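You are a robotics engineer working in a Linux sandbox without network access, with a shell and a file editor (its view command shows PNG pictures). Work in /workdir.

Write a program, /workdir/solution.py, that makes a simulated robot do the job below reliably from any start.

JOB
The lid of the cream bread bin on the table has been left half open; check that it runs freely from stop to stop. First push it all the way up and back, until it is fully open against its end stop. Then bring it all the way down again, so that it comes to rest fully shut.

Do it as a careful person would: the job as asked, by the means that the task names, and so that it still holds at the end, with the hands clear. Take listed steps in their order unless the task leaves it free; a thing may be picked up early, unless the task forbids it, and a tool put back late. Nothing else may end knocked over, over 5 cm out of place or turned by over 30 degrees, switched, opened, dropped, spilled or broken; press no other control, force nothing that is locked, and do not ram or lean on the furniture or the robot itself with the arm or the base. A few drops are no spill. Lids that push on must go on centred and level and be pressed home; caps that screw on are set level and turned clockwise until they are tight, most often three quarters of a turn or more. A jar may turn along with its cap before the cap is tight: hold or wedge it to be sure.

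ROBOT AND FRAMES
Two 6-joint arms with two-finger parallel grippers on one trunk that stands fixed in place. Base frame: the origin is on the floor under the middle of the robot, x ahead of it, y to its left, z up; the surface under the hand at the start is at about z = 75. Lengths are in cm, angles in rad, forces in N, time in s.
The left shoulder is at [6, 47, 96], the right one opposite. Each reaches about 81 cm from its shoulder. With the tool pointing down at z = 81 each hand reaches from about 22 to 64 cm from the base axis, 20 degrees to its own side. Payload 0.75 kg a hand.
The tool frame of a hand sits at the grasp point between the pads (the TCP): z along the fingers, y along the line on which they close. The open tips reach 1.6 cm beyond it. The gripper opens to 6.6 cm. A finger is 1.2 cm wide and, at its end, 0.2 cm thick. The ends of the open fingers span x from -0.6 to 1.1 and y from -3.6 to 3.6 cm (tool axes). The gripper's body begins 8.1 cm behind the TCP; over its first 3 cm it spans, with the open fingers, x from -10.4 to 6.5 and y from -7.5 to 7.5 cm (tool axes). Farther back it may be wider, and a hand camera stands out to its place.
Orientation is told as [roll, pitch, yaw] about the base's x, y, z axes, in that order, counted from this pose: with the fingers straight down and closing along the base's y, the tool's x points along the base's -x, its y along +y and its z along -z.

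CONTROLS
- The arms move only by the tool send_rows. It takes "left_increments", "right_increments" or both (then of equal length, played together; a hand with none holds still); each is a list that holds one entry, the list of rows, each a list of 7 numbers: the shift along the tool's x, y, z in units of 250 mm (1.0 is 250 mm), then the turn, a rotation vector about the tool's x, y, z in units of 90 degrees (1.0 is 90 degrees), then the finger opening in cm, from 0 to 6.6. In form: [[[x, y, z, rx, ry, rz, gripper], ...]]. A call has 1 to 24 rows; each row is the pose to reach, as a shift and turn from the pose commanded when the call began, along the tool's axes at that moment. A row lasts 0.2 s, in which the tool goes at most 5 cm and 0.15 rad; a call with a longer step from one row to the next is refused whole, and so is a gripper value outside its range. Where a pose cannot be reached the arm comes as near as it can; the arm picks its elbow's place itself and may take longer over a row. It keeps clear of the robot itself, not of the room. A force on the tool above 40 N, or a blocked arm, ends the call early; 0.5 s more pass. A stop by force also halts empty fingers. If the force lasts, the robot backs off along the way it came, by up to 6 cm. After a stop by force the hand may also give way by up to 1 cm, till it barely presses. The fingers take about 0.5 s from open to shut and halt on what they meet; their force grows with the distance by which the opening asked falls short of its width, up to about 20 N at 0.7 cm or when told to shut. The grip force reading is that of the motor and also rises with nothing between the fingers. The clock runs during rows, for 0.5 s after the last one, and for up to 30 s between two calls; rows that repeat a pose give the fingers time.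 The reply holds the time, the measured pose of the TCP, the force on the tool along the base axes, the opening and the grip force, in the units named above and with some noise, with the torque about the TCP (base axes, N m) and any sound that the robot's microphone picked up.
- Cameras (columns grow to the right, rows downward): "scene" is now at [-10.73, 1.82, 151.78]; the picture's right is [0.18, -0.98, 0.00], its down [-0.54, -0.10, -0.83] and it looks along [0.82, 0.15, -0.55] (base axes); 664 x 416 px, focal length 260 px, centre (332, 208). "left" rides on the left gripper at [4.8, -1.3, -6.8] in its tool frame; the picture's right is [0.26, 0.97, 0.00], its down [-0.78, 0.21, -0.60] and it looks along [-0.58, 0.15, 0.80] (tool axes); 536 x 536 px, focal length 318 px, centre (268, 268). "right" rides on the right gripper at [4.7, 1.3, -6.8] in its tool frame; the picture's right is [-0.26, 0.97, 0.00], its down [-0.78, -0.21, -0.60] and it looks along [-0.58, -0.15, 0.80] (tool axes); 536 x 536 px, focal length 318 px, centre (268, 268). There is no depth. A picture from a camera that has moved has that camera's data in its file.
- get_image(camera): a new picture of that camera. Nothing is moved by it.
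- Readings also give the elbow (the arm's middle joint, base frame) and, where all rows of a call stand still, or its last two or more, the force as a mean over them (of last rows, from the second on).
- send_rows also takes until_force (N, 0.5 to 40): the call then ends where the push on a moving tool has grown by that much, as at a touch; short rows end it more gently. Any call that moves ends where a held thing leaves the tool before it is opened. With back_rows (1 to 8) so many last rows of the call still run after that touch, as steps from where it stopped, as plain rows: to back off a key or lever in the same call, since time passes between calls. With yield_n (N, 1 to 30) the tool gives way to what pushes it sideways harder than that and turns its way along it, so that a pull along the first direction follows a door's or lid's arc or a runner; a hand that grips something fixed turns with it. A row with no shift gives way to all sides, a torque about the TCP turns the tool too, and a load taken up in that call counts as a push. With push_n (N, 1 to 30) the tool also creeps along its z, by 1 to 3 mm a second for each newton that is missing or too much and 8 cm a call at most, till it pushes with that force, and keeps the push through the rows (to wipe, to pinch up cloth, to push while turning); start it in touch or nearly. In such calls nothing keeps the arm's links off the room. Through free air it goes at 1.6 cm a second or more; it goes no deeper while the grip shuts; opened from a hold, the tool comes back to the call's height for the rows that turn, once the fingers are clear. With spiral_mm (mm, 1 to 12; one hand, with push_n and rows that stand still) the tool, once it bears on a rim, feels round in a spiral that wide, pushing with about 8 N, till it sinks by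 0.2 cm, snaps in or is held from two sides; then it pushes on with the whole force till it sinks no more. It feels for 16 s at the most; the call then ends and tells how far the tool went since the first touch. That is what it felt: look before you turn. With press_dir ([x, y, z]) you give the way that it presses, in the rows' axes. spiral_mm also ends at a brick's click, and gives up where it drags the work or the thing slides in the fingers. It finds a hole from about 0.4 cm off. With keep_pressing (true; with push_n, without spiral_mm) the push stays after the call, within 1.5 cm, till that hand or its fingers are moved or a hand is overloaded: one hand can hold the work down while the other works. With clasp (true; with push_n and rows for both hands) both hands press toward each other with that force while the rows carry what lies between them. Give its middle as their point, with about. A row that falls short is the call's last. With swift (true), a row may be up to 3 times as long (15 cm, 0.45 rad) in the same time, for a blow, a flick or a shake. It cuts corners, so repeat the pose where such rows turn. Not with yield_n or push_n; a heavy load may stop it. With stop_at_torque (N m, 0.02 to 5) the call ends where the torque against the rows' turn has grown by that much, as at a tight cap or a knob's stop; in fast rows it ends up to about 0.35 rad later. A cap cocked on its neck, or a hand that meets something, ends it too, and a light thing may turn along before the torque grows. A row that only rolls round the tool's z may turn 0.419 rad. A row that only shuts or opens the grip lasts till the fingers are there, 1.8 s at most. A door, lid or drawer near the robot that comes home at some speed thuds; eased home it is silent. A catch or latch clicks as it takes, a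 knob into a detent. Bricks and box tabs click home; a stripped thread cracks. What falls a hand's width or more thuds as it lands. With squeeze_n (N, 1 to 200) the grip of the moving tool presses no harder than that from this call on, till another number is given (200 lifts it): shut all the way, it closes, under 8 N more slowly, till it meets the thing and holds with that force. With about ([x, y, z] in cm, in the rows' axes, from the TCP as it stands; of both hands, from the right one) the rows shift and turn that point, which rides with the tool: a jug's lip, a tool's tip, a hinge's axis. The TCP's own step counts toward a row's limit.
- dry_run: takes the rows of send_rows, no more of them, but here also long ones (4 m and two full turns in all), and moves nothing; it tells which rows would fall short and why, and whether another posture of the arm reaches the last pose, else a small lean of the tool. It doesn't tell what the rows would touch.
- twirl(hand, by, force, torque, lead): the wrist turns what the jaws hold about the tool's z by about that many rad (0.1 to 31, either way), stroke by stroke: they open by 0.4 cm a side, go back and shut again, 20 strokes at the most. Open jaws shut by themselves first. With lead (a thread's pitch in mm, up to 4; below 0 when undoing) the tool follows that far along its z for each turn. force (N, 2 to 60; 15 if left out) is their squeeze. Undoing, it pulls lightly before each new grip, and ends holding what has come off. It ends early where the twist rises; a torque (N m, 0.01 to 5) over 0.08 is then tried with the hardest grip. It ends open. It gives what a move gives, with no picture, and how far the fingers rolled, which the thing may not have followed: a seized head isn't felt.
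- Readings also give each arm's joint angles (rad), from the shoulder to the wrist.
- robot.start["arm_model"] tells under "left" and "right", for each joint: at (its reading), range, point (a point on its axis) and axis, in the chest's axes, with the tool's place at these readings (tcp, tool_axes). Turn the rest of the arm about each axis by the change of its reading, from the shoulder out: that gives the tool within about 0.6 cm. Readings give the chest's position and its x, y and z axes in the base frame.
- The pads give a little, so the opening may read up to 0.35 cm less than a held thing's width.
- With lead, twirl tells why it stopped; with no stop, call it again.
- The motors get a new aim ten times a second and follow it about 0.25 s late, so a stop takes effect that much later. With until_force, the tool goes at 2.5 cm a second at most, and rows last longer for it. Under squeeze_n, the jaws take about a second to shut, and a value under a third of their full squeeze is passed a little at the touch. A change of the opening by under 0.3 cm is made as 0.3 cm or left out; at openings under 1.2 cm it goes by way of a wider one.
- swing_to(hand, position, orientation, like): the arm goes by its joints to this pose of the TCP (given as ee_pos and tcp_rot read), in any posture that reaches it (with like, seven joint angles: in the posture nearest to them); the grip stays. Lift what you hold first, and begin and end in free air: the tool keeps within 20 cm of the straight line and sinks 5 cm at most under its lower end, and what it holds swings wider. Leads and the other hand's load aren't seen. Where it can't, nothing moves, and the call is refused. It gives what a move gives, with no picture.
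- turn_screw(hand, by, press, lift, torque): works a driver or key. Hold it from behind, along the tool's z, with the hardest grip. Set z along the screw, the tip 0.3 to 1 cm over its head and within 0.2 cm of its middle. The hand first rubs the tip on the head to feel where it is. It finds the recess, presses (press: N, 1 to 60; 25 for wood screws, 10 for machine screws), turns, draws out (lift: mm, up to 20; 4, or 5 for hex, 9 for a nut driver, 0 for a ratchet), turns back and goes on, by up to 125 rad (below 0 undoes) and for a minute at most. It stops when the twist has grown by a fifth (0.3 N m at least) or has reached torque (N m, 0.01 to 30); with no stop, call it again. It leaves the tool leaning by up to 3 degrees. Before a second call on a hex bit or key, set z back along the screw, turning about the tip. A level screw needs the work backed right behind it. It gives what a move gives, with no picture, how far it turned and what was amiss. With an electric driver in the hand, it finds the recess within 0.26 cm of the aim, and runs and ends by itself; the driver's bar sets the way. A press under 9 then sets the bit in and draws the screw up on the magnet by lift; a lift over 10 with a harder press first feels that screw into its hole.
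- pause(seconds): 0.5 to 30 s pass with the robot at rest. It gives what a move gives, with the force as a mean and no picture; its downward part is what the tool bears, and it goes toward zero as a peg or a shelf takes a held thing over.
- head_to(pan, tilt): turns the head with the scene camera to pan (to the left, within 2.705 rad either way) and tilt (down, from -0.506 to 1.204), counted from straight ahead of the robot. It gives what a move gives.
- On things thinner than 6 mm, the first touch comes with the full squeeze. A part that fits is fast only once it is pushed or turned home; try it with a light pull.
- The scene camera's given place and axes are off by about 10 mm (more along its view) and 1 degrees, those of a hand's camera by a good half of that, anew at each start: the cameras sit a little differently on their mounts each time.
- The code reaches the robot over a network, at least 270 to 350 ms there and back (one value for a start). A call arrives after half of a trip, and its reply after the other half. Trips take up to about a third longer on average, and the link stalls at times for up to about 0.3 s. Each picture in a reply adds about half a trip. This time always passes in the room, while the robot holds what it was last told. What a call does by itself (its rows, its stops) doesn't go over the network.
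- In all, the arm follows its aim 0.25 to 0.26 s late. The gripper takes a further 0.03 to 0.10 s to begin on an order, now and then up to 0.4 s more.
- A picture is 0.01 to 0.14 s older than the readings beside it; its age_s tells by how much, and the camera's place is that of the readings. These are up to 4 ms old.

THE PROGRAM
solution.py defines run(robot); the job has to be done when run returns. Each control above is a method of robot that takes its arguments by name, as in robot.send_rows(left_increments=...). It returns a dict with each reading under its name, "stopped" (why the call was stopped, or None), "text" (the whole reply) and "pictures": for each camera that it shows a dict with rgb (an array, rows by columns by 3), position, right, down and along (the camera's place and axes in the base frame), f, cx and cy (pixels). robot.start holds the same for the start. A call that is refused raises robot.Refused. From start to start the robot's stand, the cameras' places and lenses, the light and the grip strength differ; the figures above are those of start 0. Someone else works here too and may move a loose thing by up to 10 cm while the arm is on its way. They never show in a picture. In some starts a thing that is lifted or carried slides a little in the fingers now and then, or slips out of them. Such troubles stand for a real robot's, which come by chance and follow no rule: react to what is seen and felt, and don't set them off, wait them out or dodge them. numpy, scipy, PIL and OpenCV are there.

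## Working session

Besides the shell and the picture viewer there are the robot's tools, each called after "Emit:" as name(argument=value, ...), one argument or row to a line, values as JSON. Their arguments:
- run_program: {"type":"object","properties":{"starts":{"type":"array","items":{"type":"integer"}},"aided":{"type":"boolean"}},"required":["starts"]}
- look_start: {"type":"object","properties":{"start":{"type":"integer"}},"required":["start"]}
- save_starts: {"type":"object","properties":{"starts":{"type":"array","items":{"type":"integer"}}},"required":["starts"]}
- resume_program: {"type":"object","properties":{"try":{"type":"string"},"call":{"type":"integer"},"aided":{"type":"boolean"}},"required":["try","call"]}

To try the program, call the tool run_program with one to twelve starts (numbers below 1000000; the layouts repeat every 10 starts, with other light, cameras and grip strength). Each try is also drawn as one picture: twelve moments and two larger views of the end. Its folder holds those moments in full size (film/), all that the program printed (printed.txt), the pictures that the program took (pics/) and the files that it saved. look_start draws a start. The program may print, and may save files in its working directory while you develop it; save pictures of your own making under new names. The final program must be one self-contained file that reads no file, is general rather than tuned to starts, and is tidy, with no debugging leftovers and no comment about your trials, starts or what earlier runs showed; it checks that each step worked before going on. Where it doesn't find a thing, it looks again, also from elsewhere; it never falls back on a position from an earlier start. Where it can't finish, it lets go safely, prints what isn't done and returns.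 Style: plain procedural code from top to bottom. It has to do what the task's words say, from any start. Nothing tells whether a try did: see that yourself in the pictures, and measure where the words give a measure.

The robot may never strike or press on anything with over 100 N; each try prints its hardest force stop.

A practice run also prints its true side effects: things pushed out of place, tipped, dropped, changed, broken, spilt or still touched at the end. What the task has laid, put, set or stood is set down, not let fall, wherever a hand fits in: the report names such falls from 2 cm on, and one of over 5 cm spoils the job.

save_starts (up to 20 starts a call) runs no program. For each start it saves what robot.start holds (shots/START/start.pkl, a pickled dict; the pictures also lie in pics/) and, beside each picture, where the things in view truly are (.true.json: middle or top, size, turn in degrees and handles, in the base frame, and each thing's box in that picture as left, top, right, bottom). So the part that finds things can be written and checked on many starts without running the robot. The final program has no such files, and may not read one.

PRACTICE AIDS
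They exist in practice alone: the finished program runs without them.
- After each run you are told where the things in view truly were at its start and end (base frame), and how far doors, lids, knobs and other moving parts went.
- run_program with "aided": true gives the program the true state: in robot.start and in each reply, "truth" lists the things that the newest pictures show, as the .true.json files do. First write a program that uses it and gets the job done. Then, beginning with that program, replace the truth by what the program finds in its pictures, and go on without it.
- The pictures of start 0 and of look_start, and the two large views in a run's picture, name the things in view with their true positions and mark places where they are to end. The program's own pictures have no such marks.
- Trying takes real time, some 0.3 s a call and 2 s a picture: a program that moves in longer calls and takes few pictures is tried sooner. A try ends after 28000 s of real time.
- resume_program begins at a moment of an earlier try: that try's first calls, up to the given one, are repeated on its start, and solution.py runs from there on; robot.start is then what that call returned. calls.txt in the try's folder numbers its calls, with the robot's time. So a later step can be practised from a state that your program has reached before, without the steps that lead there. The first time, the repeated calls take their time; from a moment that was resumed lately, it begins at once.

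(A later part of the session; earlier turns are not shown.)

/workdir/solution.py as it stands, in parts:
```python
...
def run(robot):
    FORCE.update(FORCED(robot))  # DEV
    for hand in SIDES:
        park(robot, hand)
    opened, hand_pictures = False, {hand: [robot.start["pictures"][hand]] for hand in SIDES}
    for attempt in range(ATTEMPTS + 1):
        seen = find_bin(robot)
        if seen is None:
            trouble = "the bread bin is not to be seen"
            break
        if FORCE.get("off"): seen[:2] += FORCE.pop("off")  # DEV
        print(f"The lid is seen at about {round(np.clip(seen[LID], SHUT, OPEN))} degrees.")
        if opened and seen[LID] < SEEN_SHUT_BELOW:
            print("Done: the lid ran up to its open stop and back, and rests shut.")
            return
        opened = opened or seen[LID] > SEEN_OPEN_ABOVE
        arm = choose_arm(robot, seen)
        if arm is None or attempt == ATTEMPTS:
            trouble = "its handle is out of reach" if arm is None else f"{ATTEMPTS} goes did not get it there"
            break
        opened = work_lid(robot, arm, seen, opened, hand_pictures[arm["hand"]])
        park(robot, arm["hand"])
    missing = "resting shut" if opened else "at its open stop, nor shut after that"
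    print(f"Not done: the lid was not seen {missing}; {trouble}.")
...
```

```bash
cd /workdir && ls . dev runs && cat dev/sm.py
```

```text
.:
dev
pics
runs
shots
solution.py
start0

dev:
S.pkl
an1.py
an2.py
base.py
c1.py
c13.pkl
collect.py
ds.py
f1.py
f2.py
fit0.pkl
hyp0.pkl
hyp1.pkl
k1.py
k2.py
k3.py
kin.py
m1.png
m1.py
p1.py
p10.py
p11.py
p12.py
p13.py
p2.py
p3.py
p4.py
p5.py
p6.py
p7.py
p8.py
p9.py
sm.py
solution_v006.py
solution_v007.py
t1.py
t2.py
vis.py

runs:
002_start0
003_start0
004_start1
004_start10
004_start11
004_start12
004_start2
004_start3
004_start4
004_start5
004_start6
004_start7
004_start8
004_start9
005_start20
005_start21
005_start22
006_start20
006_start21
006_start22
006_start23
006_start24
006_start25
007_start30
007_start31
007_start32
007_start33
007_start34
007_start35
008_start34
008_start36
008_start38
009_start34
009_start36
009_start38
010_start41
010_start42
010_start43
import sys,glob,re
for d in sorted(glob.glob('/workdir/runs/%s_start*'%sys.argv[1])):
    t=open(d+'/printed.txt').read(); print('=====',d.split('/')[-1]); last=''
    for l in t.split('\n'):
        if re.match(r'\s*(lid|t) ',l):
            m=re.match(r'\s*(?:lid (\S+) gap (\S+))?(?: push (\S+))?\s+t (\d+) tcp (\[.*?\]) F (\[.*?\]) w (\S+) (\[.*?\])(.*?)\| (.*)',l)
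            if m: last=m.group(10).split()[0]
            if len(sys.argv)>2 or not m: print(l[:210])
            elif m.group(9).strip() not in ('','REACH'): print(l[:210])
        elif l.startswith('  shift'): 
            if len(sys.argv)>2 or float(l.split()[-1])>.5: print(l)
        elif l.strip(): print(re.sub(r'\s+',' ',l)[:190],'| true',last if 'fit' in l else '')
    print('push',' '.join('%s:%s'%(a,b) for a,b in re.findall(r'lid (\S+) gap \S+ push (\S+)',t)))
    print('maxgap',max(map(float,re.findall(r'gap (\d+\.\d+)',t)),default=0),'w',min(map(float,re.findall(r' w (\S+)',t)),default=0))
    pv=re.findall(r'(\[\d+\.\d, -?\d+\.\d, \d+\.\d\]) (\S+) (\S+)',t); o=[]
    for p in pv:
        if not o or o[-1]!=p: o.append(p)
    if o: print('pivot',o[0],o[-1],'maxz',max(eval(p[0])[2] for p in o),'tilt',set(p[2] for p in o))
```

```bash
cd /workdir && sed -i 's/if FORCE.get("off"): seen/if "off" in FORCE: seen/' solution.py && grep -n '"off"' solution.py && cp solution.py dev/solution_dev.py
```

```text
527:        if "off" in FORCE: seen[:2] += FORCE.pop("off")  # DEV
546:    if x < 62: return {"off": np.array([6., 6.]), "blind": 1, "blind2": 1, "lose": [10]}  # DEV
```

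Emit:
run_program(
  starts=[43],
  aided=true,
)

```text
start 43: the program ran to its end; ended at 187 s after 104 calls; force stops 0; side effects: none; picture: runs/011_start43/film.png
truly, at the start (base frame, cm): bread bin lid middle [56.5, -10.0, 91.0], turned to 35.0 degrees (shut 0.0, open 78.0); bread bin middle [55.1, -10.0, 84.2], turned -90.0 degrees; bread slice middle [56.3, -17.1, 76.6]; bread slice middle [56.1, -2.7, 76.6]; pink bowl middle [51.5, 20.5, 77.5], turned -90.0 degrees
truly, at the end (base frame, cm): bread bin lid middle [48.1, -10.2, 86.6], turned to -0.0 degrees (shut 0.0, open 78.0); chocolate chip middle [47.8, -58.4, 77.3], turned -26.0 degrees; yellow bowl middle [50.6, -56.3, 77.5], turned -90.0 degrees
truly, parts that move: bread bin lid turns from 0 (shut) to 78 (open) degrees: 35 at the start, -0 to 78 on the way, -0 at the end; kitchen scale tare button slides from 0 (shut) to 2 (open) mm: -0 at the start, -0 to -0 on the way, -0 at the end
2] F [4.2 0.9 4.5] w 0.36 [1. 1. 1.]   | 6.8 [-0.4 -1.1 -0.9] [59.1, -10.1, 76.0] -90.0 0
  lid 4.7 gap 0.49 push 5.3   t 161 tcp [ 39.15 -11.29  81.41] F [4.3 0.6 4.9] w 0.36 [1. 1. 1.]   | 5.7 [-0.5 -1.1 -0.9] [59.1, -10.1, 76.0] -90.0 0
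  lid 3.5 gap 0.50 push 5.7   t 163 tcp [ 39.03 -11.3   81.15] F [5.2 1.1 5.1] w 0.36 [1. 1. 1.]   | 5.0 [-0.5 -1.1 -0.8] [59.1, -10.1, 76.0] -90.0 0
  lid 2.7 gap 0.46 push 6.1   t 164 tcp [ 38.94 -11.3   80.77] F [5.1 2.2 3.6] w 0.36 [1. 1. 1.]   | 3.9 [-0.5 -1.1 -0.9] [59.1, -10.1, 76.0] -90.0 0
  lid 1.6 gap 0.47 push 4.6   t 165 tcp [ 38.87 -11.32  80.45] F [6.2 0.1 4.5] w 0.36 [1. 1. 1.]   | 3.0 [-0.4 -1.1 -1. ] [59.1, -10.1, 76.0] -90.0 0
  lid 0.7 gap 0.48 push 5.7   t 167 tcp [ 38.77 -11.34  80.07] F [ 3.3 -0.7  6.4] w 0.36 [1. 1. 1.]   | 1.9 [-0.4 -1.1 -0.9] [59.1, -10.1, 76.0] -90.0 0
  lid -0.4 gap 0.48 push 7.0   t 168 tcp [ 38.64 -11.35  79.64] F [4.6 0.3 6.2] w 0.36 [1. 1. 1.]   | 0.7 [-0.5 -1.2 -1. ] [59.1, -10.1, 76.0] -90.0 0
  lid -1.7 gap 0.45 push 7.1   t 170 tcp [ 38.62 -11.36  79.41] F [6.1 1.8 4.4] w 0.36 [1. 1. 1.]   | 0.1 [-0.5 -1.2 -0.9] [59.1, -10.1, 76.0] -90.0 0
  lid -2.4 gap 0.48 push 5.6   t 171 tcp [ 38.63 -11.36  79.38] F [ 2.9 -1.9  9.7] w 0.36 [1. 1. 1.]   | -0.0 [-0.4 -1.2 -0.9] [59.1, -10.1, 76.0] -90.0 0
  lid -2.4 gap 0.49 push 10.1   t 172 tcp [ 38.65 -11.35  79.36] F [-0.3 -7.2 15. ] w 0.36 [1. 1. 1.]   | -0.0 [-0.5 -1.2 -0.9] [59.1, -10.1, 76.0] -90.0 0
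  lid -2.5 gap 0.50 push 14.6   t 174 tcp [ 38.64 -11.36  79.38] F [ 3.8 -1.   1.5] w 0.36 [1. 1. 1.]   | -0.0 [-0.5 -1.2 -0.9] [59.1, -10.1, 76.0] -90.0 0
   t 175 tcp [ 38.39 -11.26  79.21] F [3.3 5.3 2.3] w 3.56 [1. 1. 1.]   | -0.0 [-0.6 -1.1 -1.1] [59.1, -10.1, 76.0] -90.0 0
   t 176 tcp [ 37.81 -11.44  79.74] F [  8.7  11.6 -10.2] w 3.56 [ 1. -1.  1.]   | -0.0 [-1.2 -1.2 -0.6] [59.1, -10.1, 76.0] -90.0 0
   t 178 tcp [ 36.8  -11.98  81.6 ] F [  7.8  11.1 -10.1] w 3.56 [ 1. -1.  1.]   | -0.0 [-2.2 -1.8  1.3] [59.1, -10.1, 76.0] -90.0 0
   t 180 tcp [ 33.36 -12.85  85.18] F [ 7.5 12.  -8.1] w 3.56 [ 1. -1.  1.]   | -0.0 [-5.6 -2.7  4.9] [59.1, -10.1, 76.0] -90.0 0
   t 183 tcp [ 33.63 -11.93 103.01] F [ -1.   -0.9 -10.2] w 6.56 [ 1. -1. -1.]   | -0.0 [-5.4 -1.7 22.7] [59.1, -10.1, 76.0] -90.0 0
  fit [ 60.37 -10.53  75.     0.35  -0.59  -0.07  -0.39  -0.12] [0.94 0.93 0.93 0.93 0.92 0.92 0.92] share 0.94 score 28 next 17 at 72
The lid is seen at about 0 degrees.
Done: the lid ran up to its open stop and back, and rests shut.
```

```bash
cd /workdir && python dev/sm.py 011
```

```text
===== 011_start43
 fit [59.14 -9.27 75.45 0.7 35.08 -1. 0.49 0.36] [0.75 0.78 0.78 0.78 0.23 0.76 0.77] share 0.78 score 52 next 13 at 46 | true 35.0
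 from hand left [59.14 -9.27 75.45 0.7 35.08 -1. 0.49 0.36] | true 
 fit [59.84 -7.62 76.28 2.23 34.6 0.66 1.34 -0.48] [0.83 0.88 0.88 0.88 0.88 0.87 0.87] share 0.88 score 63 next 14 at 70 | true 35.0
 from hand right [59.84 -7.62 76.28 2.23 34.6 0.66 1.34 -0.48] | true 
The lid is seen at about 35 degrees. | true 
 arm ('right', 34, 30, 0.13, 0.66) | true 
 fit [58.35 -8.32 75.62 2.88 34.89 2.38 0.6 -0.4 ] [0.68 0.68 0.68 0.68 0.68 0.68 0.68] share 0.68 score 54 next 54 at 35 | true 35.0
 fit [58.04 -8.43 75.25 2.85 35.3 2.73 0.64 -0.15] [0.67 0.75 0.72 0.72 0.71 0.71 0.71] share 0.74 score 59 next 59 at 35 | true 35.0
 fit [58.01 -8.66 75.14 2.83 35.39 3.02 0.63 0.14] [0.69 0.68 0.72 0.71 0.71 0.72 0.71] share 0.70 score 59 next 58 at 35 | true 35.0
 fit [65.2 -1.79 76.24 0.92 68.01 0.61 1.11 -0.33] [0.18 0.17 0.18 0.17 0.17 0.17 0.05] share 0.17 score 22 next 5 at 80 | true 78.0
 fit [ 60.47 -10.48 75.07 0.47 11.16 0.01 -0.38 -0.15] [0.92 0.93 0.93 0.93 0.92 0.92 0.92] share 0.93 score 49 next 15 at 72 | true 11.5
The lid is seen at about 11 degrees. | true 
 arm ('right', 46, 12, 0.43, 1.13) | true 
 fit [58.64 -9.33 75.99 0.68 11.62 0.9 1.46 -3.29] [0.89 0.6 0.89 0.66 0.67 0.66 0.74] share 0.89 score 42 next 41 at 12 | true 11.5
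 fit [58.57 -9.28 75.99 0.68 11.6 1.03 1.25 -3.33] [0.84 0.85 0.84 0.85 0.85 0.85 0.85] share 0.85 score 36 next 35 at 12 | true 11.5
 fit [58.57 -9.29 75.98 0.68 10.41 1.02 1.22 -3.33] [0.82 0.83 0.83 0.84 0.84 0.85 0.85] share 0.83 score 17 next 22 at 11 | true 11.5
 fit [ 60.37 -10.53 75. 0.35 -0.59 -0.07 -0.39 -0.12] [0.94 0.93 0.93 0.93 0.92 0.92 0.92] share 0.94 score 28 next 17 at 72 | true -0.0
The lid is seen at about 0 degrees. | true 
Done: the lid ran up to its open stop and back, and rests shut. | true 
push 73.2:18.2 74.0:18.3 75.3:18.4 76.4:17.7 77.2:17.4 78.3:17.4 79.5:17.7 80.0:25.7 4.7:5.3 3.5:5.7 2.7:6.1 1.6:4.6 0.7:5.7 -0.4:7.0 -1.7:7.1 -2.4:5.6 -2.4:10.1 -2.5:14.6
maxgap 0.82 w 0.36
pivot ('[59.5, -10.0, 76.0]', 'None', 'None') ('[59.1, -10.1, 76.0]', '-90.0', '0') maxz 76.1 tilt {'None', '0'}
```

View /workdir/runs/011_start43/film.png

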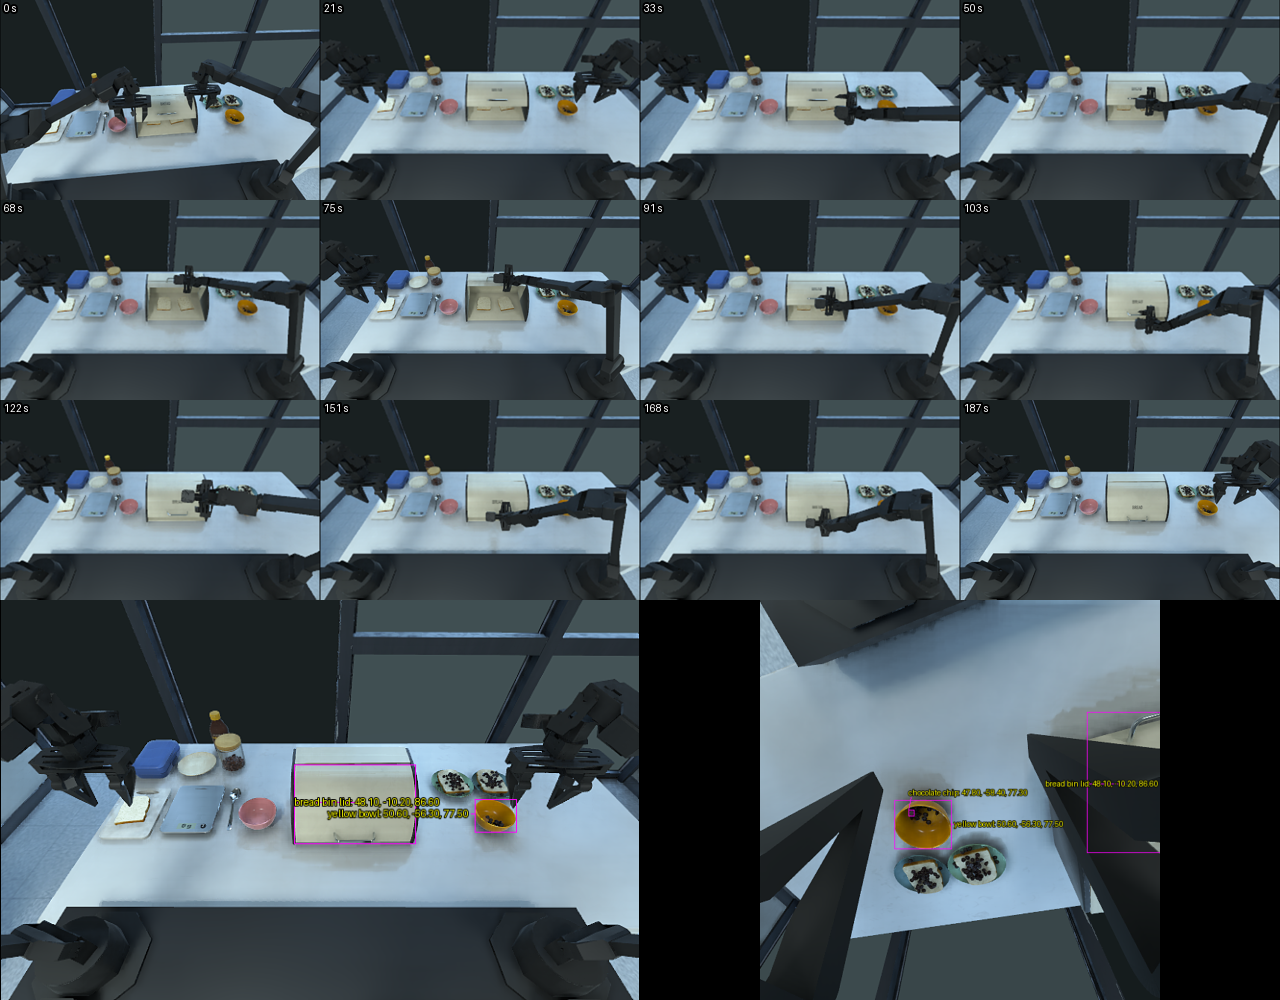

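```bash
cd /workdir && cp solution.py dev/solution_dev.py && grep -v '# DEV' dev/solution_dev.py > solution.py && python - <<'E'
import ast,re
s=open('/workdir/solution.py').read()
ast.parse(s)
print(len(s.split('\n')), max(map(len,s.split('\n'))), repr(s[-120:]))
t=ast.parse(s)
names=[n.id for n in ast.walk(t) if isinstance(n,ast.Name) and isinstance(n.ctx,ast.Load)]
stores={n.id for n in ast.walk(t) if isinstance(n,ast.Name) and isinstance(n.ctx,ast.Store)}
print('unused', [x for x in stores if x not in names])
print('funcs unused',[n.name for n in t.body if isinstance(n,ast.FunctionDef) and n.name not in names])
E
python -m pyflakes solution.py 2>&1 | head; grep -n -i 'truth\|FORCE\b\|DEV\|open(' solution.py; sed -n '/^def swing/,$p' solution.py
```

```text
520 119 ' opened else "at its open stop, nor shut after that"\n    print(f"Not done: the lid was not seen {missing}; {trouble}.")\n'
unused ['_']
funcs unused ['run']
python3.13: No module named pyflakes
303:                # The straighter the elbow, the more of its friction shows in the force.
314:                      ("force", "contact_force"), ("width", "grip_width")):
450:    # The joints' friction shows in the force, so it has to settle in a run-up before the feeling begins.
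456:    pushes = [-arm["force"] @ forward]
460:        pushes.append(-arm["force"] @ forward)
def swing(robot, arm, point):
    """Swings the hand through free air to point, into the posture that the arc needs; False if it can't."""
    posture = np.zeros(7)
    posture[JOINTS] = solve_posture(robot, arm["hand"], point, arm["axes"])[0]
    angles = Rotation.from_matrix(arm["axes"] @ FINGERS_DOWN).as_euler("xyz")
    try:
        reply = robot.swing_to(hand=arm["hand"], position=point.tolist(), orientation=angles.tolist(),
                               like=posture.tolist())
    except robot.Refused:
        return False
    return take_readings(arm, reply) and np.linalg.norm(arm["tcp"] - point) < 4


def park(robot, hand):
    """Takes the hand high and to its own side, clear of the table and out of the head's view."""
    for x, y in ((26, 40), (32, 36), (30, 46)):
        try:
            if not robot.swing_to(hand=hand, position=[x, y * SIDES[hand], TABLE_Z + 37],
                                  orientation=[0, 0, 0])["stopped"]:
                return
        except robot.Refused:
            continue


def send_shifts(robot, arm, shifts, opening, take_up=np.zeros(6)):
    """Shifts the tool row by row (base axes, cm), with a further shift and turn take_up in every row."""
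    rows = [np.r_[(shift + take_up[:3]) @ arm["axes"] / 25, take_up[3:] @ arm["axes"] / (np.pi / 2), opening].tolist()
            for shift in shifts]
    return take_readings(arm, robot.send_rows(**{arm["hand"] + "_increments": [rows]}))


def step_along(robot, arm, shifts, opening):
    """Like send_shifts, but first takes up the friction of each joint that has to turn back."""
    jacobian = kinematics(robot, arm["hand"], arm["joints"][JOINTS])[2]
    turns = np.linalg.lstsq(jacobian, np.r_[shifts[-1], 0, 0, 0], rcond=None)[0]
    before, arm["slack"] = arm["slack"], np.clip(arm["slack"] + turns / 0.004, -1, 1)
    return send_shifts(robot, arm, shifts, opening, jacobian @ (JOINT_FRICTION * (arm["slack"] - before)))


def move_to(robot, arm, point, opening, tolerance):
    """Moves the TCP straight to point and corrects what it trails by; False if it doesn't get there."""
    for _ in range(4):
        way = point - arm["tcp"]
        count = int(np.clip(np.linalg.norm(way) / 1.2 + 1, 2, 24))
        if not step_along(robot, arm, np.linspace(0, way, count + 1)[1:], opening):
            return False
        # The tool's x lies along the bar, where a miss matters least.
        miss = np.linalg.norm((point - arm["tcp"]) @ arm["axes"] * [0.3, 1, 1])
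        if miss < tolerance:
            return True
    return miss < tolerance + 0.5


def set_fingers(robot, arm, opening):
    return send_shifts(robot, arm, np.zeros((3, 3)), opening)


def holds_bar(arm):
    return 0.08 < arm["width"] < 1.4


# ---------------------------------------------------------------- the steps of the job

def take_picture(robot, camera):
    return robot.get_image(camera=camera)["pictures"][camera]


def find_bin(robot):
    """Looks for the bin with the head turned several ways, then from either hand; None if it isn't found."""
    for pan, tilt in ((0, 0.8), (-0.4, 0.7), (0.4, 0.7)):
        robot.head_to(pan=pan, tilt=tilt)
        pose = search_table(make_view(take_picture(robot, "scene")), SCENE_SPREAD)
        if pose is not None:
            return pose
    for hand, side in SIDES.items():
        arm = {"hand": hand, "axes": tool_axes(hand, 60, 12, 0)}
        if swing(robot, arm, np.array([28, 18 * side, TABLE_Z + 40])):
            view = make_view(take_picture(robot, hand), arm["tcp"])
            pose = search_table(view, np.maximum(SCENE_SPREAD, HAND_SPREAD))
        park(robot, hand)
        if pose is not None:
            return pose
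    return None


def take_handle(robot, arm, seen, pictures):
    """Closes in on the bar under the hand camera and grips it. The bin's pose as the arm reads it, or None."""
    pose = np.r_[seen[:LID + 1], 0, 0, 0]
    for back, spread in ((18, HAND_SPREAD), (13, HAND_SPREAD / 2), (10, HAND_SPREAD / 2)):
        if not move_to(robot, arm, grip_point(arm, pose, MIDWAY, back), WIDE, 1.5):
            return None
        pictures.append(take_picture(robot, arm["hand"]))
        axes = Rotation.from_euler("xyz", arm["turn"]).as_matrix() @ FINGERS_DOWN
        view = make_view(pictures[-1], arm["tcp"], camera_shift(pictures, arm["tcp"], axes))
        before, pose = pose, fit_bin(view, pose, spread, seen[LID] - 2, seen[LID] + 2)
        if pose is None:
            return None
    if np.linalg.norm(pose[:3] - before[:3]) > 2:
        return None
    for back, tolerance in ((6, 0.7), (2.5, 0.5), (0, 0.4)):
        if not move_to(robot, arm, grip_point(arm, pose, pose[LID], back), AROUND_BAR, tolerance):
            return None
    return pose if set_fingers(robot, arm, 0) and holds_bar(arm) else None


def roll(robot, arm, pose, degrees):
    """Rolls the held lid on by so many degrees and notes its angle in pose. False if the hand has lost it."""
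    points = grip_point(arm, pose, pose[LID] + np.linspace(0, degrees, 4))
    moved = step_along(robot, arm, points[1:] - points[0], 0)
    angles = np.arange(SHUT - 15, OPEN + 15, 0.1)
    gaps = np.linalg.norm(grip_point(arm, pose, angles) - arm["tcp"], axis=1)
    pose[LID] = angles[gaps.argmin()]
    return moved and holds_bar(arm) and gaps.min() < 2.5


def roll_to(robot, arm, pose, goal):
    """Rolls the held lid to about this angle. False if it doesn't follow."""
    way = np.sign(goal - pose[LID])
    for _ in range(30):
        if way * (goal - pose[LID]) < 1:
            return True
        if not roll(robot, arm, pose, np.clip(goal - pose[LID], -4, 4)):
            return False
    return False


def roll_to_stop(robot, arm, pose, stop):
    """Takes the held lid along its arc, then feels for the stop degree by degree. True once it has borne on it."""
    way, overrun = (1, 5) if stop == OPEN else (-1, 10)
    # The joints' friction shows in the force, so it has to settle in a run-up before the feeling begins.
    if way * (stop - pose[LID]) < 12 and not roll_to(robot, arm, pose, stop - 14 * way):
        return False
    if not roll_to(robot, arm, pose, stop - 6 * way):
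        return False
    forward = way * unit(grip_point(arm, pose, stop + 1) - grip_point(arm, pose, stop))
    pushes = [-arm["force"] @ forward]
    for _ in range(round(way * (stop - pose[LID])) + overrun):
        if not roll(robot, arm, pose, way):
            return False
        pushes.append(-arm["force"] @ forward)
        if len(pushes) > 4:
            earlier, last = pushes[-2:] - np.median(pushes[-5:-2])
            if last > 4.5 or min(earlier, last) > 3:
                return send_shifts(robot, arm, [-0.7 * forward], 0)
    return False


def let_go(robot, arm):
    """Opens the fingers, draws them straight off the bar and lifts the hand over the bin."""
    start = arm["tcp"]
    set_fingers(robot, arm, AROUND_BAR)
    for back in (1, 3, 8):
        move_to(robot, arm, start - back * arm["axes"][:, 2], AROUND_BAR, 1.0)
    move_to(robot, arm, np.r_[arm["tcp"][:2], max(arm["tcp"][2], TABLE_Z + 28)], WIDE, 3.0)


def work_lid(robot, arm, seen, opened, pictures):
    """One go at the lid: up to its open stop unless it has been there, then down. True once it has been there."""
    pictures.append(take_picture(robot, arm["hand"]))
    if not swing(robot, arm, grip_point(arm, seen, MIDWAY, 18)):
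        return opened
    try:
        pose = take_handle(robot, arm, seen, pictures)
        if pose is not None and not opened:
            felt = roll_to_stop(robot, arm, pose, OPEN)
            check = fit_bin(make_view(take_picture(robot, "scene")), seen, SCENE_SPREAD / 2, OPEN - 20)
            opened = felt if check is None else check[LID] > SEEN_OPEN_ABOVE
        if pose is not None and opened and holds_bar(arm):
            # A light load from above keeps the loose bin from being drawn along.
            send_shifts(robot, arm, [-0.4 * Z], 0)
            roll_to_stop(robot, arm, pose, SHUT)
    except robot.Refused as refusal:
        print(f"A move was refused: {refusal}")
    let_go(robot, arm)
    return opened


def run(robot):
    for hand in SIDES:
        park(robot, hand)
    opened, hand_pictures = False, {hand: [robot.start["pictures"][hand]] for hand in SIDES}
    for attempt in range(ATTEMPTS + 1):
        seen = find_bin(robot)
        if seen is None:
            trouble = "the bread bin is not to be seen"
            break
        print(f"The lid is seen at about {round(np.clip(seen[LID], SHUT, OPEN))} degrees.")
        if opened and seen[LID] < SEEN_SHUT_BELOW:
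            print("Done: the lid ran up to its open stop and back, and rests shut.")
            return
        opened = opened or seen[LID] > SEEN_OPEN_ABOVE
        arm = choose_arm(robot, seen)
        if arm is None or attempt == ATTEMPTS:
            trouble = "its handle is out of reach" if arm is None else f"{ATTEMPTS} goes did not get it there"
            break
        opened = work_lid(robot, arm, seen, opened, hand_pictures[arm["hand"]])
        park(robot, arm["hand"])
    missing = "resting shut" if opened else "at its open stop, nor shut after that"
    print(f"Not done: the lid was not seen {missing}; {trouble}.")
```

Emit:
run_program(
  starts=[100,101,102,103,104,105,106,107,108,109,111,112],
)

```text
start 100: the program ran to its end; ended at 116 s after 71 calls; force stops 0; side effects: none; picture: runs/012_start100/film.png
truly, at the start (base frame, cm): bread bin lid middle [56.5, -10.0, 91.0], turned to 35.0 degrees (shut 0.0, open 78.0); bread bin middle [55.1, -10.0, 84.2], turned -90.0 degrees; bread slice middle [56.3, -17.2, 76.6]; pink bowl middle [51.5, 20.5, 77.5], turned -90.0 degrees; bread slice middle [56.1, -2.7, 76.6]
truly, at the end (base frame, cm): bread bin lid middle [48.4, -10.0, 86.6], turned to -0.0 degrees (shut 0.0, open 78.0); kitchen scale tare button middle [47.6, 38.0, 76.9], slid to -0.0 (shut 0.0, open 0.2); chocolate chip middle [47.8, -58.4, 77.3], turned -26.0 degrees; chocolate chip middle [48.9, -54.8, 76.0], turned -25.0 degrees
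truly, parts that move: bread bin lid turns from 0 (shut) to 78 (open) degrees: 35 at the start, -0 to 78 on the way, -0 at the end; kitchen scale tare button slides from 0 (shut) to 2 (open) mm: -0 at the start, -0 to -0 on the way, -0 at the end
The lid is seen at about 35 degrees.
The lid is seen at about 0 degrees.
Done: the lid ran up to its open stop and back, and rests shut.

start 101: the program ran to its end; ended at 118 s after 71 calls; force stops 0; side effects: none; picture: runs/012_start101/film.png
truly, at the start (base frame, cm): bread bin lid middle [51.5, -10.0, 91.0], turned to 35.0 degrees (shut 0.0, open 78.0); bread bin middle [50.1, -10.0, 84.2], turned -90.0 degrees; bread slice middle [51.1, -2.7, 76.6]; pink bowl middle [46.5, 20.5, 77.5], turned -90.0 degrees; bread slice middle [51.3, -17.2, 76.6]
truly, at the end (base frame, cm): bread bin lid middle [43.3, -10.1, 86.6], turned to -0.0 degrees (shut 0.0, open 78.0); kitchen scale tare button middle [42.6, 38.0, 76.9], slid to -0.0 (shut 0.0, open 0.2); chocolate chip middle [41.8, -57.5, 76.7], turned -122.0 degrees; chocolate chip middle [42.8, -55.3, 76.0], turned -50.0 degrees; chocolate chip middle [42.8, -58.4, 77.3], turned -26.0 degrees; chocolate chip middle [42.6, -57.2, 76.4], turned -18.0 degrees; chocolate chip middle [45.2, -53.3, 76.0], turned -33.0 degrees; chocolate chip middle [43.4, -57.7, 76.9], turned 67.0 degrees; chocolate chip middle [43.9, -54.8, 76.0], turned -25.0 degrees; chocolate chip middle [42.7, -56.4, 76.0], turned 175.0 degrees; yellow bowl middle [45.6, -56.4, 77.5], turned -90.0 degrees; chocolate chip middle [45.1, -56.2, 75.9], turned -179.0 degrees; chocolate chip middle [44.5, -57.4, 75.9], turned -32.0 degrees; kitchen scale middle [51.2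, 43.5, 75.9], turned -90.0 degrees; chocolate chip middle [44.5, -58.6, 76.2], turned 156.0 degrees; chocolate chip middle [46.2, -56.9, 75.9], turned -94.0 degrees
truly, parts that move: bread bin lid turns from 0 (shut) to 78 (open) degrees: 35 at the start, -0 to 78 on the way, -0 at the end; kitchen scale tare button slides from 0 (shut) to 2 (open) mm: -0 at the start, -0 to -0 on the way, -0 at the end
The lid is seen at about 35 degrees.
The lid is seen at about 0 degrees.
Done: the lid ran up to its open stop and back, and rests shut.

start 102: the program ran to its end; ended at 127 s after 73 calls; force stops 0; side effects: none; picture: runs/012_start102/film.png
truly, at the start (base frame, cm): bread bin lid middle [61.5, -5.0, 91.0], turned to 35.0 degrees (shut 0.0, open 78.0); bread slice middle [61.1, 2.3, 76.6]; bread bin middle [60.1, -5.0, 84.2], turned -90.0 degrees; pink bowl middle [56.5, 25.5, 77.5], turned -90.0 degrees
truly, at the end (base frame, cm): bread bin lid middle [53.1, -5.1, 86.6], turned to -0.0 degrees (shut 0.0, open 78.0)
truly, parts that move: bread bin lid turns from 0 (shut) to 78 (open) degrees: 35 at the start, -0 to 78 on the way, -0 at the end; kitchen scale tare button slides from 0 (shut) to 2 (open) mm: -0 at the start, -0 to -0 on the way, -0 at the end
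The lid is seen at about 35 degrees.
The lid is seen at about 0 degrees.
Done: the lid ran up to its open stop and back, and rests shut.

start 103: the program ran to its end; ended at 117 s after 72 calls; force stops 0; side effects: none; picture: runs/012_start103/film.png
truly, at the start (base frame, cm): bread bin lid middle [56.5, -10.0, 91.0], turned to 35.0 degrees (shut 0.0, open 78.0); pink bowl middle [51.5, 20.5, 77.5], turned -90.0 degrees; bread slice middle [56.1, -2.7, 76.6]; bread bin middle [55.1, -10.0, 84.2], turned -90.0 degrees; bread slice middle [56.3, -17.1, 76.6]
truly, at the end (base frame, cm): bread bin lid middle [48.3, -10.0, 86.6], turned to -0.0 degrees (shut 0.0, open 78.0); chocolate chip middle [47.8, -58.4, 77.3], turned -26.0 degrees; chocolate chip middle [48.9, -54.8, 76.0], turned -25.0 degrees; yellow bowl middle [50.6, -56.3, 77.5], turned -90.0 degrees
truly, parts that move: bread bin lid turns from 0 (shut) to 78 (open) degrees: 35 at the start, -0 to 78 on the way, -0 at the end; kitchen scale tare button slides from 0 (shut) to 2 (open) mm: -0 at the start, -0 to -0 on the way, -0 at the end
The lid is seen at about 35 degrees.
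The lid is seen at about 0 degrees.
Done: the lid ran up to its open stop and back, and rests shut.

start 104: the program ran to its end; ended at 120 s after 70 calls; force stops 0; side effects: none; picture: runs/012_start104/film.png
truly, at the start (base frame, cm): bread bin lid middle [51.5, -10.0, 91.0], turned to 35.0 degrees (shut 0.0, open 78.0); pink bowl middle [46.5, 20.5, 77.5], turned -90.0 degrees; bread slice middle [51.1, -2.7, 76.6]; chocolate chip middle [45.2, -53.3, 76.0], turned -33.0 degrees; chocolate chip middle [44.1, -53.7, 76.0], turned 12.0 degrees; bread bin middle [50.1, -10.0, 84.2], turned -90.0 degrees; chocolate chip middle [59.0, -47.7, 77.7], turned -166.0 degrees; yellow bowl middle [45.6, -56.3, 77.5], turned -90.0 degrees; chocolate chip middle [43.9, -54.8, 76.0], turned -25.0 degrees; chocolate chip middle [42.8, -55.3, 76.0], turned -50.0 degrees; chocolate chip middle [60.1, -47.9, 77.9], turned -147.0 degrees; chocolate chip middle [60.6, -47.2, 77.7], turned 117.0 degrees; chocolate chip middle [57.5, -49.2, 76.6], turned 155.0 degrees; chocolate chip middle [41.8, -57.5, 76.7], turned -122.0 degrees; chocolate chip middle [43.4, -57.7, 76.9], turned 67.0 degrees; chocolate chip middle [42.8, -58.4, 77.3], turned -26.0 degrees
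truly, at the end (base frame, cm): bread bin lid middle [43.1, -10.1, 86.6], turned to -0.0 degrees (shut 0.0, open 78.0); kitchen scale tare button middle [42.6, 38.0, 76.9], slid to -0.0 (shut 0.0, open 0.2); chocolate chip middle [41.8, -57.5, 76.7], turned -122.0 degrees; chocolate chip middle [42.8, -55.3, 76.0], turned -50.0 degrees; chocolate chip middle [42.8, -58.4, 77.3], turned -26.0 degrees; chocolate chip middle [42.6, -57.2, 76.4], turned -18.0 degrees; chocolate chip middle [45.2, -53.3, 76.0], turned -33.0 degrees; chocolate chip middle [43.4, -57.7, 76.9], turned 67.0 degrees; chocolate chip middle [43.9, -54.8, 76.0], turned -25.0 degrees; chocolate chip middle [42.7, -56.4, 76.0], turned 175.0 degrees; yellow bowl middle [45.6, -56.3, 77.5], turned -90.0 degrees; chocolate chip middle [45.2, -56.2, 75.9], turned -179.0 degrees; chocolate chip middle [44.6, -58.6, 76.2], turned 156.0 degrees; kitchen scale middle [51.2, 43.5, 75.9], turned -90.0 degrees; chocolate chip middle [46.2, -56.9, 75.9], turned -94.0 degrees; chocolate chip middle [47.4, -56.3, 75.9], turned -149.0 degrees
truly, parts that move: bread bin lid turns from 0 (shut) to 78 (open) degrees: 35 at the start, -0 to 78 on the way, -0 at the end; kitchen scale tare button slides from 0 (shut) to 2 (open) mm: -0 at the start, -0 to -0 on the way, -0 at the end
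The lid is seen at about 35 degrees.
The lid is seen at about 0 degrees.
Done: the lid ran up to its open stop and back, and rests shut.

start 105: the program ran to its end; ended at 124 s after 73 calls; force stops 0; side effects: none; picture: runs/012_start105/film.png
truly, at the start (base frame, cm): bread bin lid middle [61.5, -5.0, 91.0], turned to 35.0 degrees (shut 0.0, open 78.0); bread bin middle [60.1, -5.0, 84.2], turned -90.0 degrees; bread slice middle [61.3, -12.1, 76.6]
truly, at the end (base frame, cm): bread bin lid middle [53.4, -5.0, 86.6], turned to -0.0 degrees (shut 0.0, open 78.0)
truly, parts that move: bread bin lid turns from 0 (shut) to 78 (open) degrees: 35 at the start, 0 to 78 on the way, -0 at the end; kitchen scale tare button slides from 0 (shut) to 2 (open) mm: -0 at the start, -0 to -0 on the way, -0 at the end
The lid is seen at about 34 degrees.
The lid is seen at about 0 degrees.
Done: the lid ran up to its open stop and back, and rests shut.

start 106: the program ran to its end; ended at 117 s after 70 calls; force stops 0; side effects: none; picture: runs/012_start106/film.png
truly, at the start (base frame, cm): bread bin lid middle [56.5, -10.0, 91.0], turned to 35.0 degrees (shut 0.0, open 78.0); pink bowl middle [51.5, 20.5, 77.5], turned -90.0 degrees; bread slice middle [56.1, -2.7, 76.6]; bread bin middle [55.1, -10.0, 84.2], turned -90.0 degrees
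truly, at the end (base frame, cm): bread bin lid middle [48.2, -10.1, 86.6], turned to -0.0 degrees (shut 0.0, open 78.0); kitchen scale tare button middle [47.6, 38.0, 76.9], slid to -0.0 (shut 0.0, open 0.2); chocolate chip middle [47.8, -58.4, 77.3], turned -26.0 degrees; chocolate chip middle [48.9, -54.8, 76.0], turned -25.0 degrees
truly, parts that move: bread bin lid turns from 0 (shut) to 78 (open) degrees: 35 at the start, -0 to 78 on the way, -0 at the end; kitchen scale tare button slides from 0 (shut) to 2 (open) mm: -0 at the start, -0 to -0 on the way, -0 at the end
The lid is seen at about 35 degrees.
The lid is seen at about 0 degrees.
Done: the lid ran up to its open stop and back, and rests shut.

start 107: the program ran to its end; ended at 120 s after 70 calls; force stops 0; side effects: none; picture: runs/012_start107/film.png
truly, at the start (base frame, cm): bread bin lid middle [51.5, -10.0, 91.0], turned to 35.0 degrees (shut 0.0, open 78.0); pink bowl middle [46.5, 20.5, 77.5], turned -90.0 degrees; bread slice middle [51.1, -2.7, 76.6]; bread bin middle [50.1, -10.0, 84.2], turned -90.0 degrees; bread slice middle [51.3, -17.2, 76.6]; kitchen scale tare button middle [42.6, 38.0, 76.9], slid to -0.0 (shut 0.0, open 0.2)
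truly, at the end (base frame, cm): bread bin lid middle [43.0, -10.2, 86.6], turned to -0.0 degrees (shut 0.0, open 78.0); chocolate chip middle [41.8, -57.5, 76.7], turned -122.0 degrees; chocolate chip middle [42.8, -55.3, 76.0], turned -50.0 degrees; chocolate chip middle [42.8, -58.4, 77.3], turned -26.0 degrees; chocolate chip middle [42.6, -57.2, 76.4], turned -18.0 degrees; chocolate chip middle [45.2, -53.3, 76.0], turned -33.0 degrees; chocolate chip middle [43.9, -54.8, 76.0], turned -25.0 degrees; chocolate chip middle [43.4, -57.7, 76.9], turned 67.0 degrees; chocolate chip middle [42.7, -56.4, 76.0], turned 175.0 degrees; yellow bowl middle [45.6, -56.4, 77.5], turned -90.0 degrees; chocolate chip middle [45.1, -56.2, 75.9], turned -179.0 degrees; kitchen scale middle [51.2, 43.5, 75.9], turned -90.0 degrees; chocolate chip middle [44.5, -58.6, 76.2], turned 156.0 degrees; chocolate chip middle [46.2, -56.9, 75.9], turned -94.0 degrees; chocolate chip middle [44.8, -59.5, 76.0], turned -21.0 degrees; pink bowl middle [46.5, 20.5, 77.5], turned -90.0 degrees
truly, parts that move: bread bin lid turns from 0 (shut) to 78 (open) degrees: 35 at the start, -0 to 78 on the way, -0 at the end; kitchen scale tare button slides from 0 (shut) to 2 (open) mm: -0 at the start, -0 to -0 on the way, -0 at the end
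The lid is seen at about 35 degrees.
The lid is seen at about 0 degrees.
Done: the lid ran up to its open stop and back, and rests shut.

start 108: the program ran to its end; ended at 119 s after 72 calls; force stops 0; side effects: none; picture: runs/012_start108/film.png
truly, at the start (base frame, cm): bread bin lid middle [61.5, -5.0, 91.0], turned to 35.0 degrees (shut 0.0, open 78.0); bread bin middle [60.1, -5.0, 84.2], turned -90.0 degrees; bread slice middle [61.3, -12.1, 76.6]
truly, at the end (base frame, cm): bread bin lid middle [53.3, -5.1, 86.6], turned to -0.0 degrees (shut 0.0, open 78.0)
truly, parts that move: bread bin lid turns from 0 (shut) to 78 (open) degrees: 35 at the start, -0 to 78 on the way, -0 at the end; kitchen scale tare button slides from 0 (shut) to 2 (open) mm: -0 at the start, -0 to -0 on the way, -0 at the end
The lid is seen at about 35 degrees.
The lid is seen at about 0 degrees.
Done: the lid ran up to its open stop and back, and rests shut.

start 109: the program ran to its end; ended at 124 s after 73 calls; force stops 0; side effects: none; picture: runs/012_start109/film.png
truly, at the start (base frame, cm): bread bin lid middle [56.5, -10.0, 91.0], turned to 35.0 degrees (shut 0.0, open 78.0); bread slice middle [56.3, -17.2, 76.6]; bread bin middle [55.1, -10.0, 84.2], turned -90.0 degrees; bread slice middle [56.1, -2.7, 76.6]; pink bowl middle [51.5, 20.5, 77.5], turned -90.0 degrees; chocolate chip middle [48.9, -54.8, 76.0], turned -25.0 degrees; chocolate chip middle [47.8, -55.3, 76.0], turned -50.0 degrees; yellow bowl middle [50.6, -56.4, 77.5], turned -90.0 degrees; chocolate chip middle [46.8, -57.5, 76.7], turned -122.0 degrees; chocolate chip middle [47.7, -56.4, 76.0], turned 175.0 degrees; chocolate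 chip middle [47.6, -57.2, 76.4], turned -18.0 degrees; chocolate chip middle [48.4, -57.7, 76.9], turned 67.0 degrees; chocolate chip middle [47.8, -58.4, 77.3], turned -26.0 degrees; chocolate chip middle [64.0, -47.7, 77.7], turned -166.0 degrees; chocolate chip middle [50.1, -56.2, 75.9], turned -179.0 degrees; chocolate chip middle [49.5, -57.4, 75.9], turned -32.0 degrees
truly, at the end (base frame, cm): bread bin lid middle [48.4, -10.0, 86.6], turned to -0.0 degrees (shut 0.0, open 78.0); chocolate chip middle [47.8, -58.4, 77.3], turned -26.0 degrees; chocolate chip middle [48.4, -57.7, 76.9], turned 67.0 degrees; chocolate chip middle [48.9, -54.8, 76.0], turned -25.0 degrees; yellow bowl middle [50.6, -56.4, 77.5], turned -90.0 degrees
truly, parts that move: bread bin lid turns from 0 (shut) to 78 (open) degrees: 35 at the start, -0 to 78 on the way, -0 at the end; kitchen scale tare button slides from 0 (shut) to 2 (open) mm: -0 at the start, -0 to -0 on the way, -0 at the end
The lid is seen at about 35 degrees.
The lid is seen at about 0 degrees.
Done: the lid ran up to its open stop and back, and rests shut.

start 111: the program ran to its end; ended at 122 s after 71 calls; force stops 0; side effects: none; picture: runs/012_start111/film.png
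truly, at the start (base frame, cm): bread bin lid middle [51.5, -10.0, 91.0], turned to 35.0 degrees (shut 0.0, open 78.0); bread bin middle [50.1, -10.0, 84.2], turned -90.0 degrees; bread slice middle [51.1, -2.7, 76.6]; pink bowl middle [46.5, 20.5, 77.5], turned -90.0 degrees; bread slice middle [51.3, -17.2, 76.6]
truly, at the end (base frame, cm): bread bin lid middle [43.3, -10.1, 86.6], turned to -0.0 degrees (shut 0.0, open 78.0); kitchen scale tare button middle [42.6, 38.0, 76.9], slid to -0.0 (shut 0.0, open 0.2); chocolate chip middle [41.8, -57.5, 76.7], turned -122.0 degrees; chocolate chip middle [44.1, -53.7, 76.0], turned 12.0 degrees; chocolate chip middle [42.8, -55.3, 76.0], turned -50.0 degrees; chocolate chip middle [42.8, -58.4, 77.3], turned -26.0 degrees; chocolate chip middle [42.6, -57.2, 76.4], turned -18.0 degrees; chocolate chip middle [45.2, -53.3, 76.0], turned -33.0 degrees; chocolate chip middle [43.4, -57.7, 76.9], turned 67.0 degrees; chocolate chip middle [43.9, -54.8, 76.0], turned -25.0 degrees; chocolate chip middle [42.7, -56.4, 76.0], turned 175.0 degrees; yellow bowl middle [45.6, -56.4, 77.5], turned -90.0 degrees; chocolate chip middle [45.1, -56.2, 75.9], turned -179.0 degrees; kitchen scale middle [51.2, 43.5, 75.9], turned -90.0 degrees; chocolate chip middle [44.5, -58.6, 76.2], turned 156.0 degrees; chocolate chip middle [46.2, -56.9, 75.9], turned -94.0 degrees
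truly, parts that move: bread bin lid turns from 0 (shut) to 78 (open) degrees: 35 at the start, -0 to 78 on the way, -0 at the end; kitchen scale tare button slides from 0 (shut) to 2 (open) mm: -0 at the start, -0 to -0 on the way, -0 at the end
The lid is seen at about 35 degrees.
The lid is seen at about 0 degrees.
Done: the lid ran up to its open stop and back, and rests shut.

start 112: the program ran to its end; ended at 118 s after 72 calls; force stops 0; side effects: none; picture: runs/012_start112/film.png
truly, at the start (base frame, cm): bread bin lid middle [61.5, -5.0, 91.0], turned to 35.0 degrees (shut 0.0, open 78.0); bread bin middle [60.1, -5.0, 84.2], turned -90.0 degrees; bread slice middle [61.1, 2.3, 76.6]; bread slice middle [61.3, -12.1, 76.6]; pink bowl middle [56.5, 25.5, 77.5], turned -90.0 degrees
truly, at the end (base frame, cm): bread bin lid middle [53.2, -5.1, 86.6], turned to -0.0 degrees (shut 0.0, open 78.0); kitchen scale tare button middle [52.6, 43.0, 76.9], slid to -0.0 (shut 0.0, open 0.2)
truly, parts that move: bread bin lid turns from 0 (shut) to 78 (open) degrees: 35 at the start, -0 to 78 on the way, -0 at the end; kitchen scale tare button slides from 0 (shut) to 2 (open) mm: -0 at the start, -0 to -0 on the way, -0 at the end
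The lid is seen at about 35 degrees.
The lid is seen at about 0 degrees.
Done: the lid ran up to its open stop and back, and rests shut.
```

```bash
cd /workdir && grep -v '# DEV' dev/solution_dev.py | diff - solution.py && echo "solution.py unchanged" && cp solution.py dev/solution_v012.py && ls runs | tail -14
```

```text
solution.py unchanged
010_start43
011_start43
012_start100
012_start101
012_start102
012_start103
012_start104
012_start105
012_start106
012_start107
012_start108
012_start109
012_start111
012_start112
```

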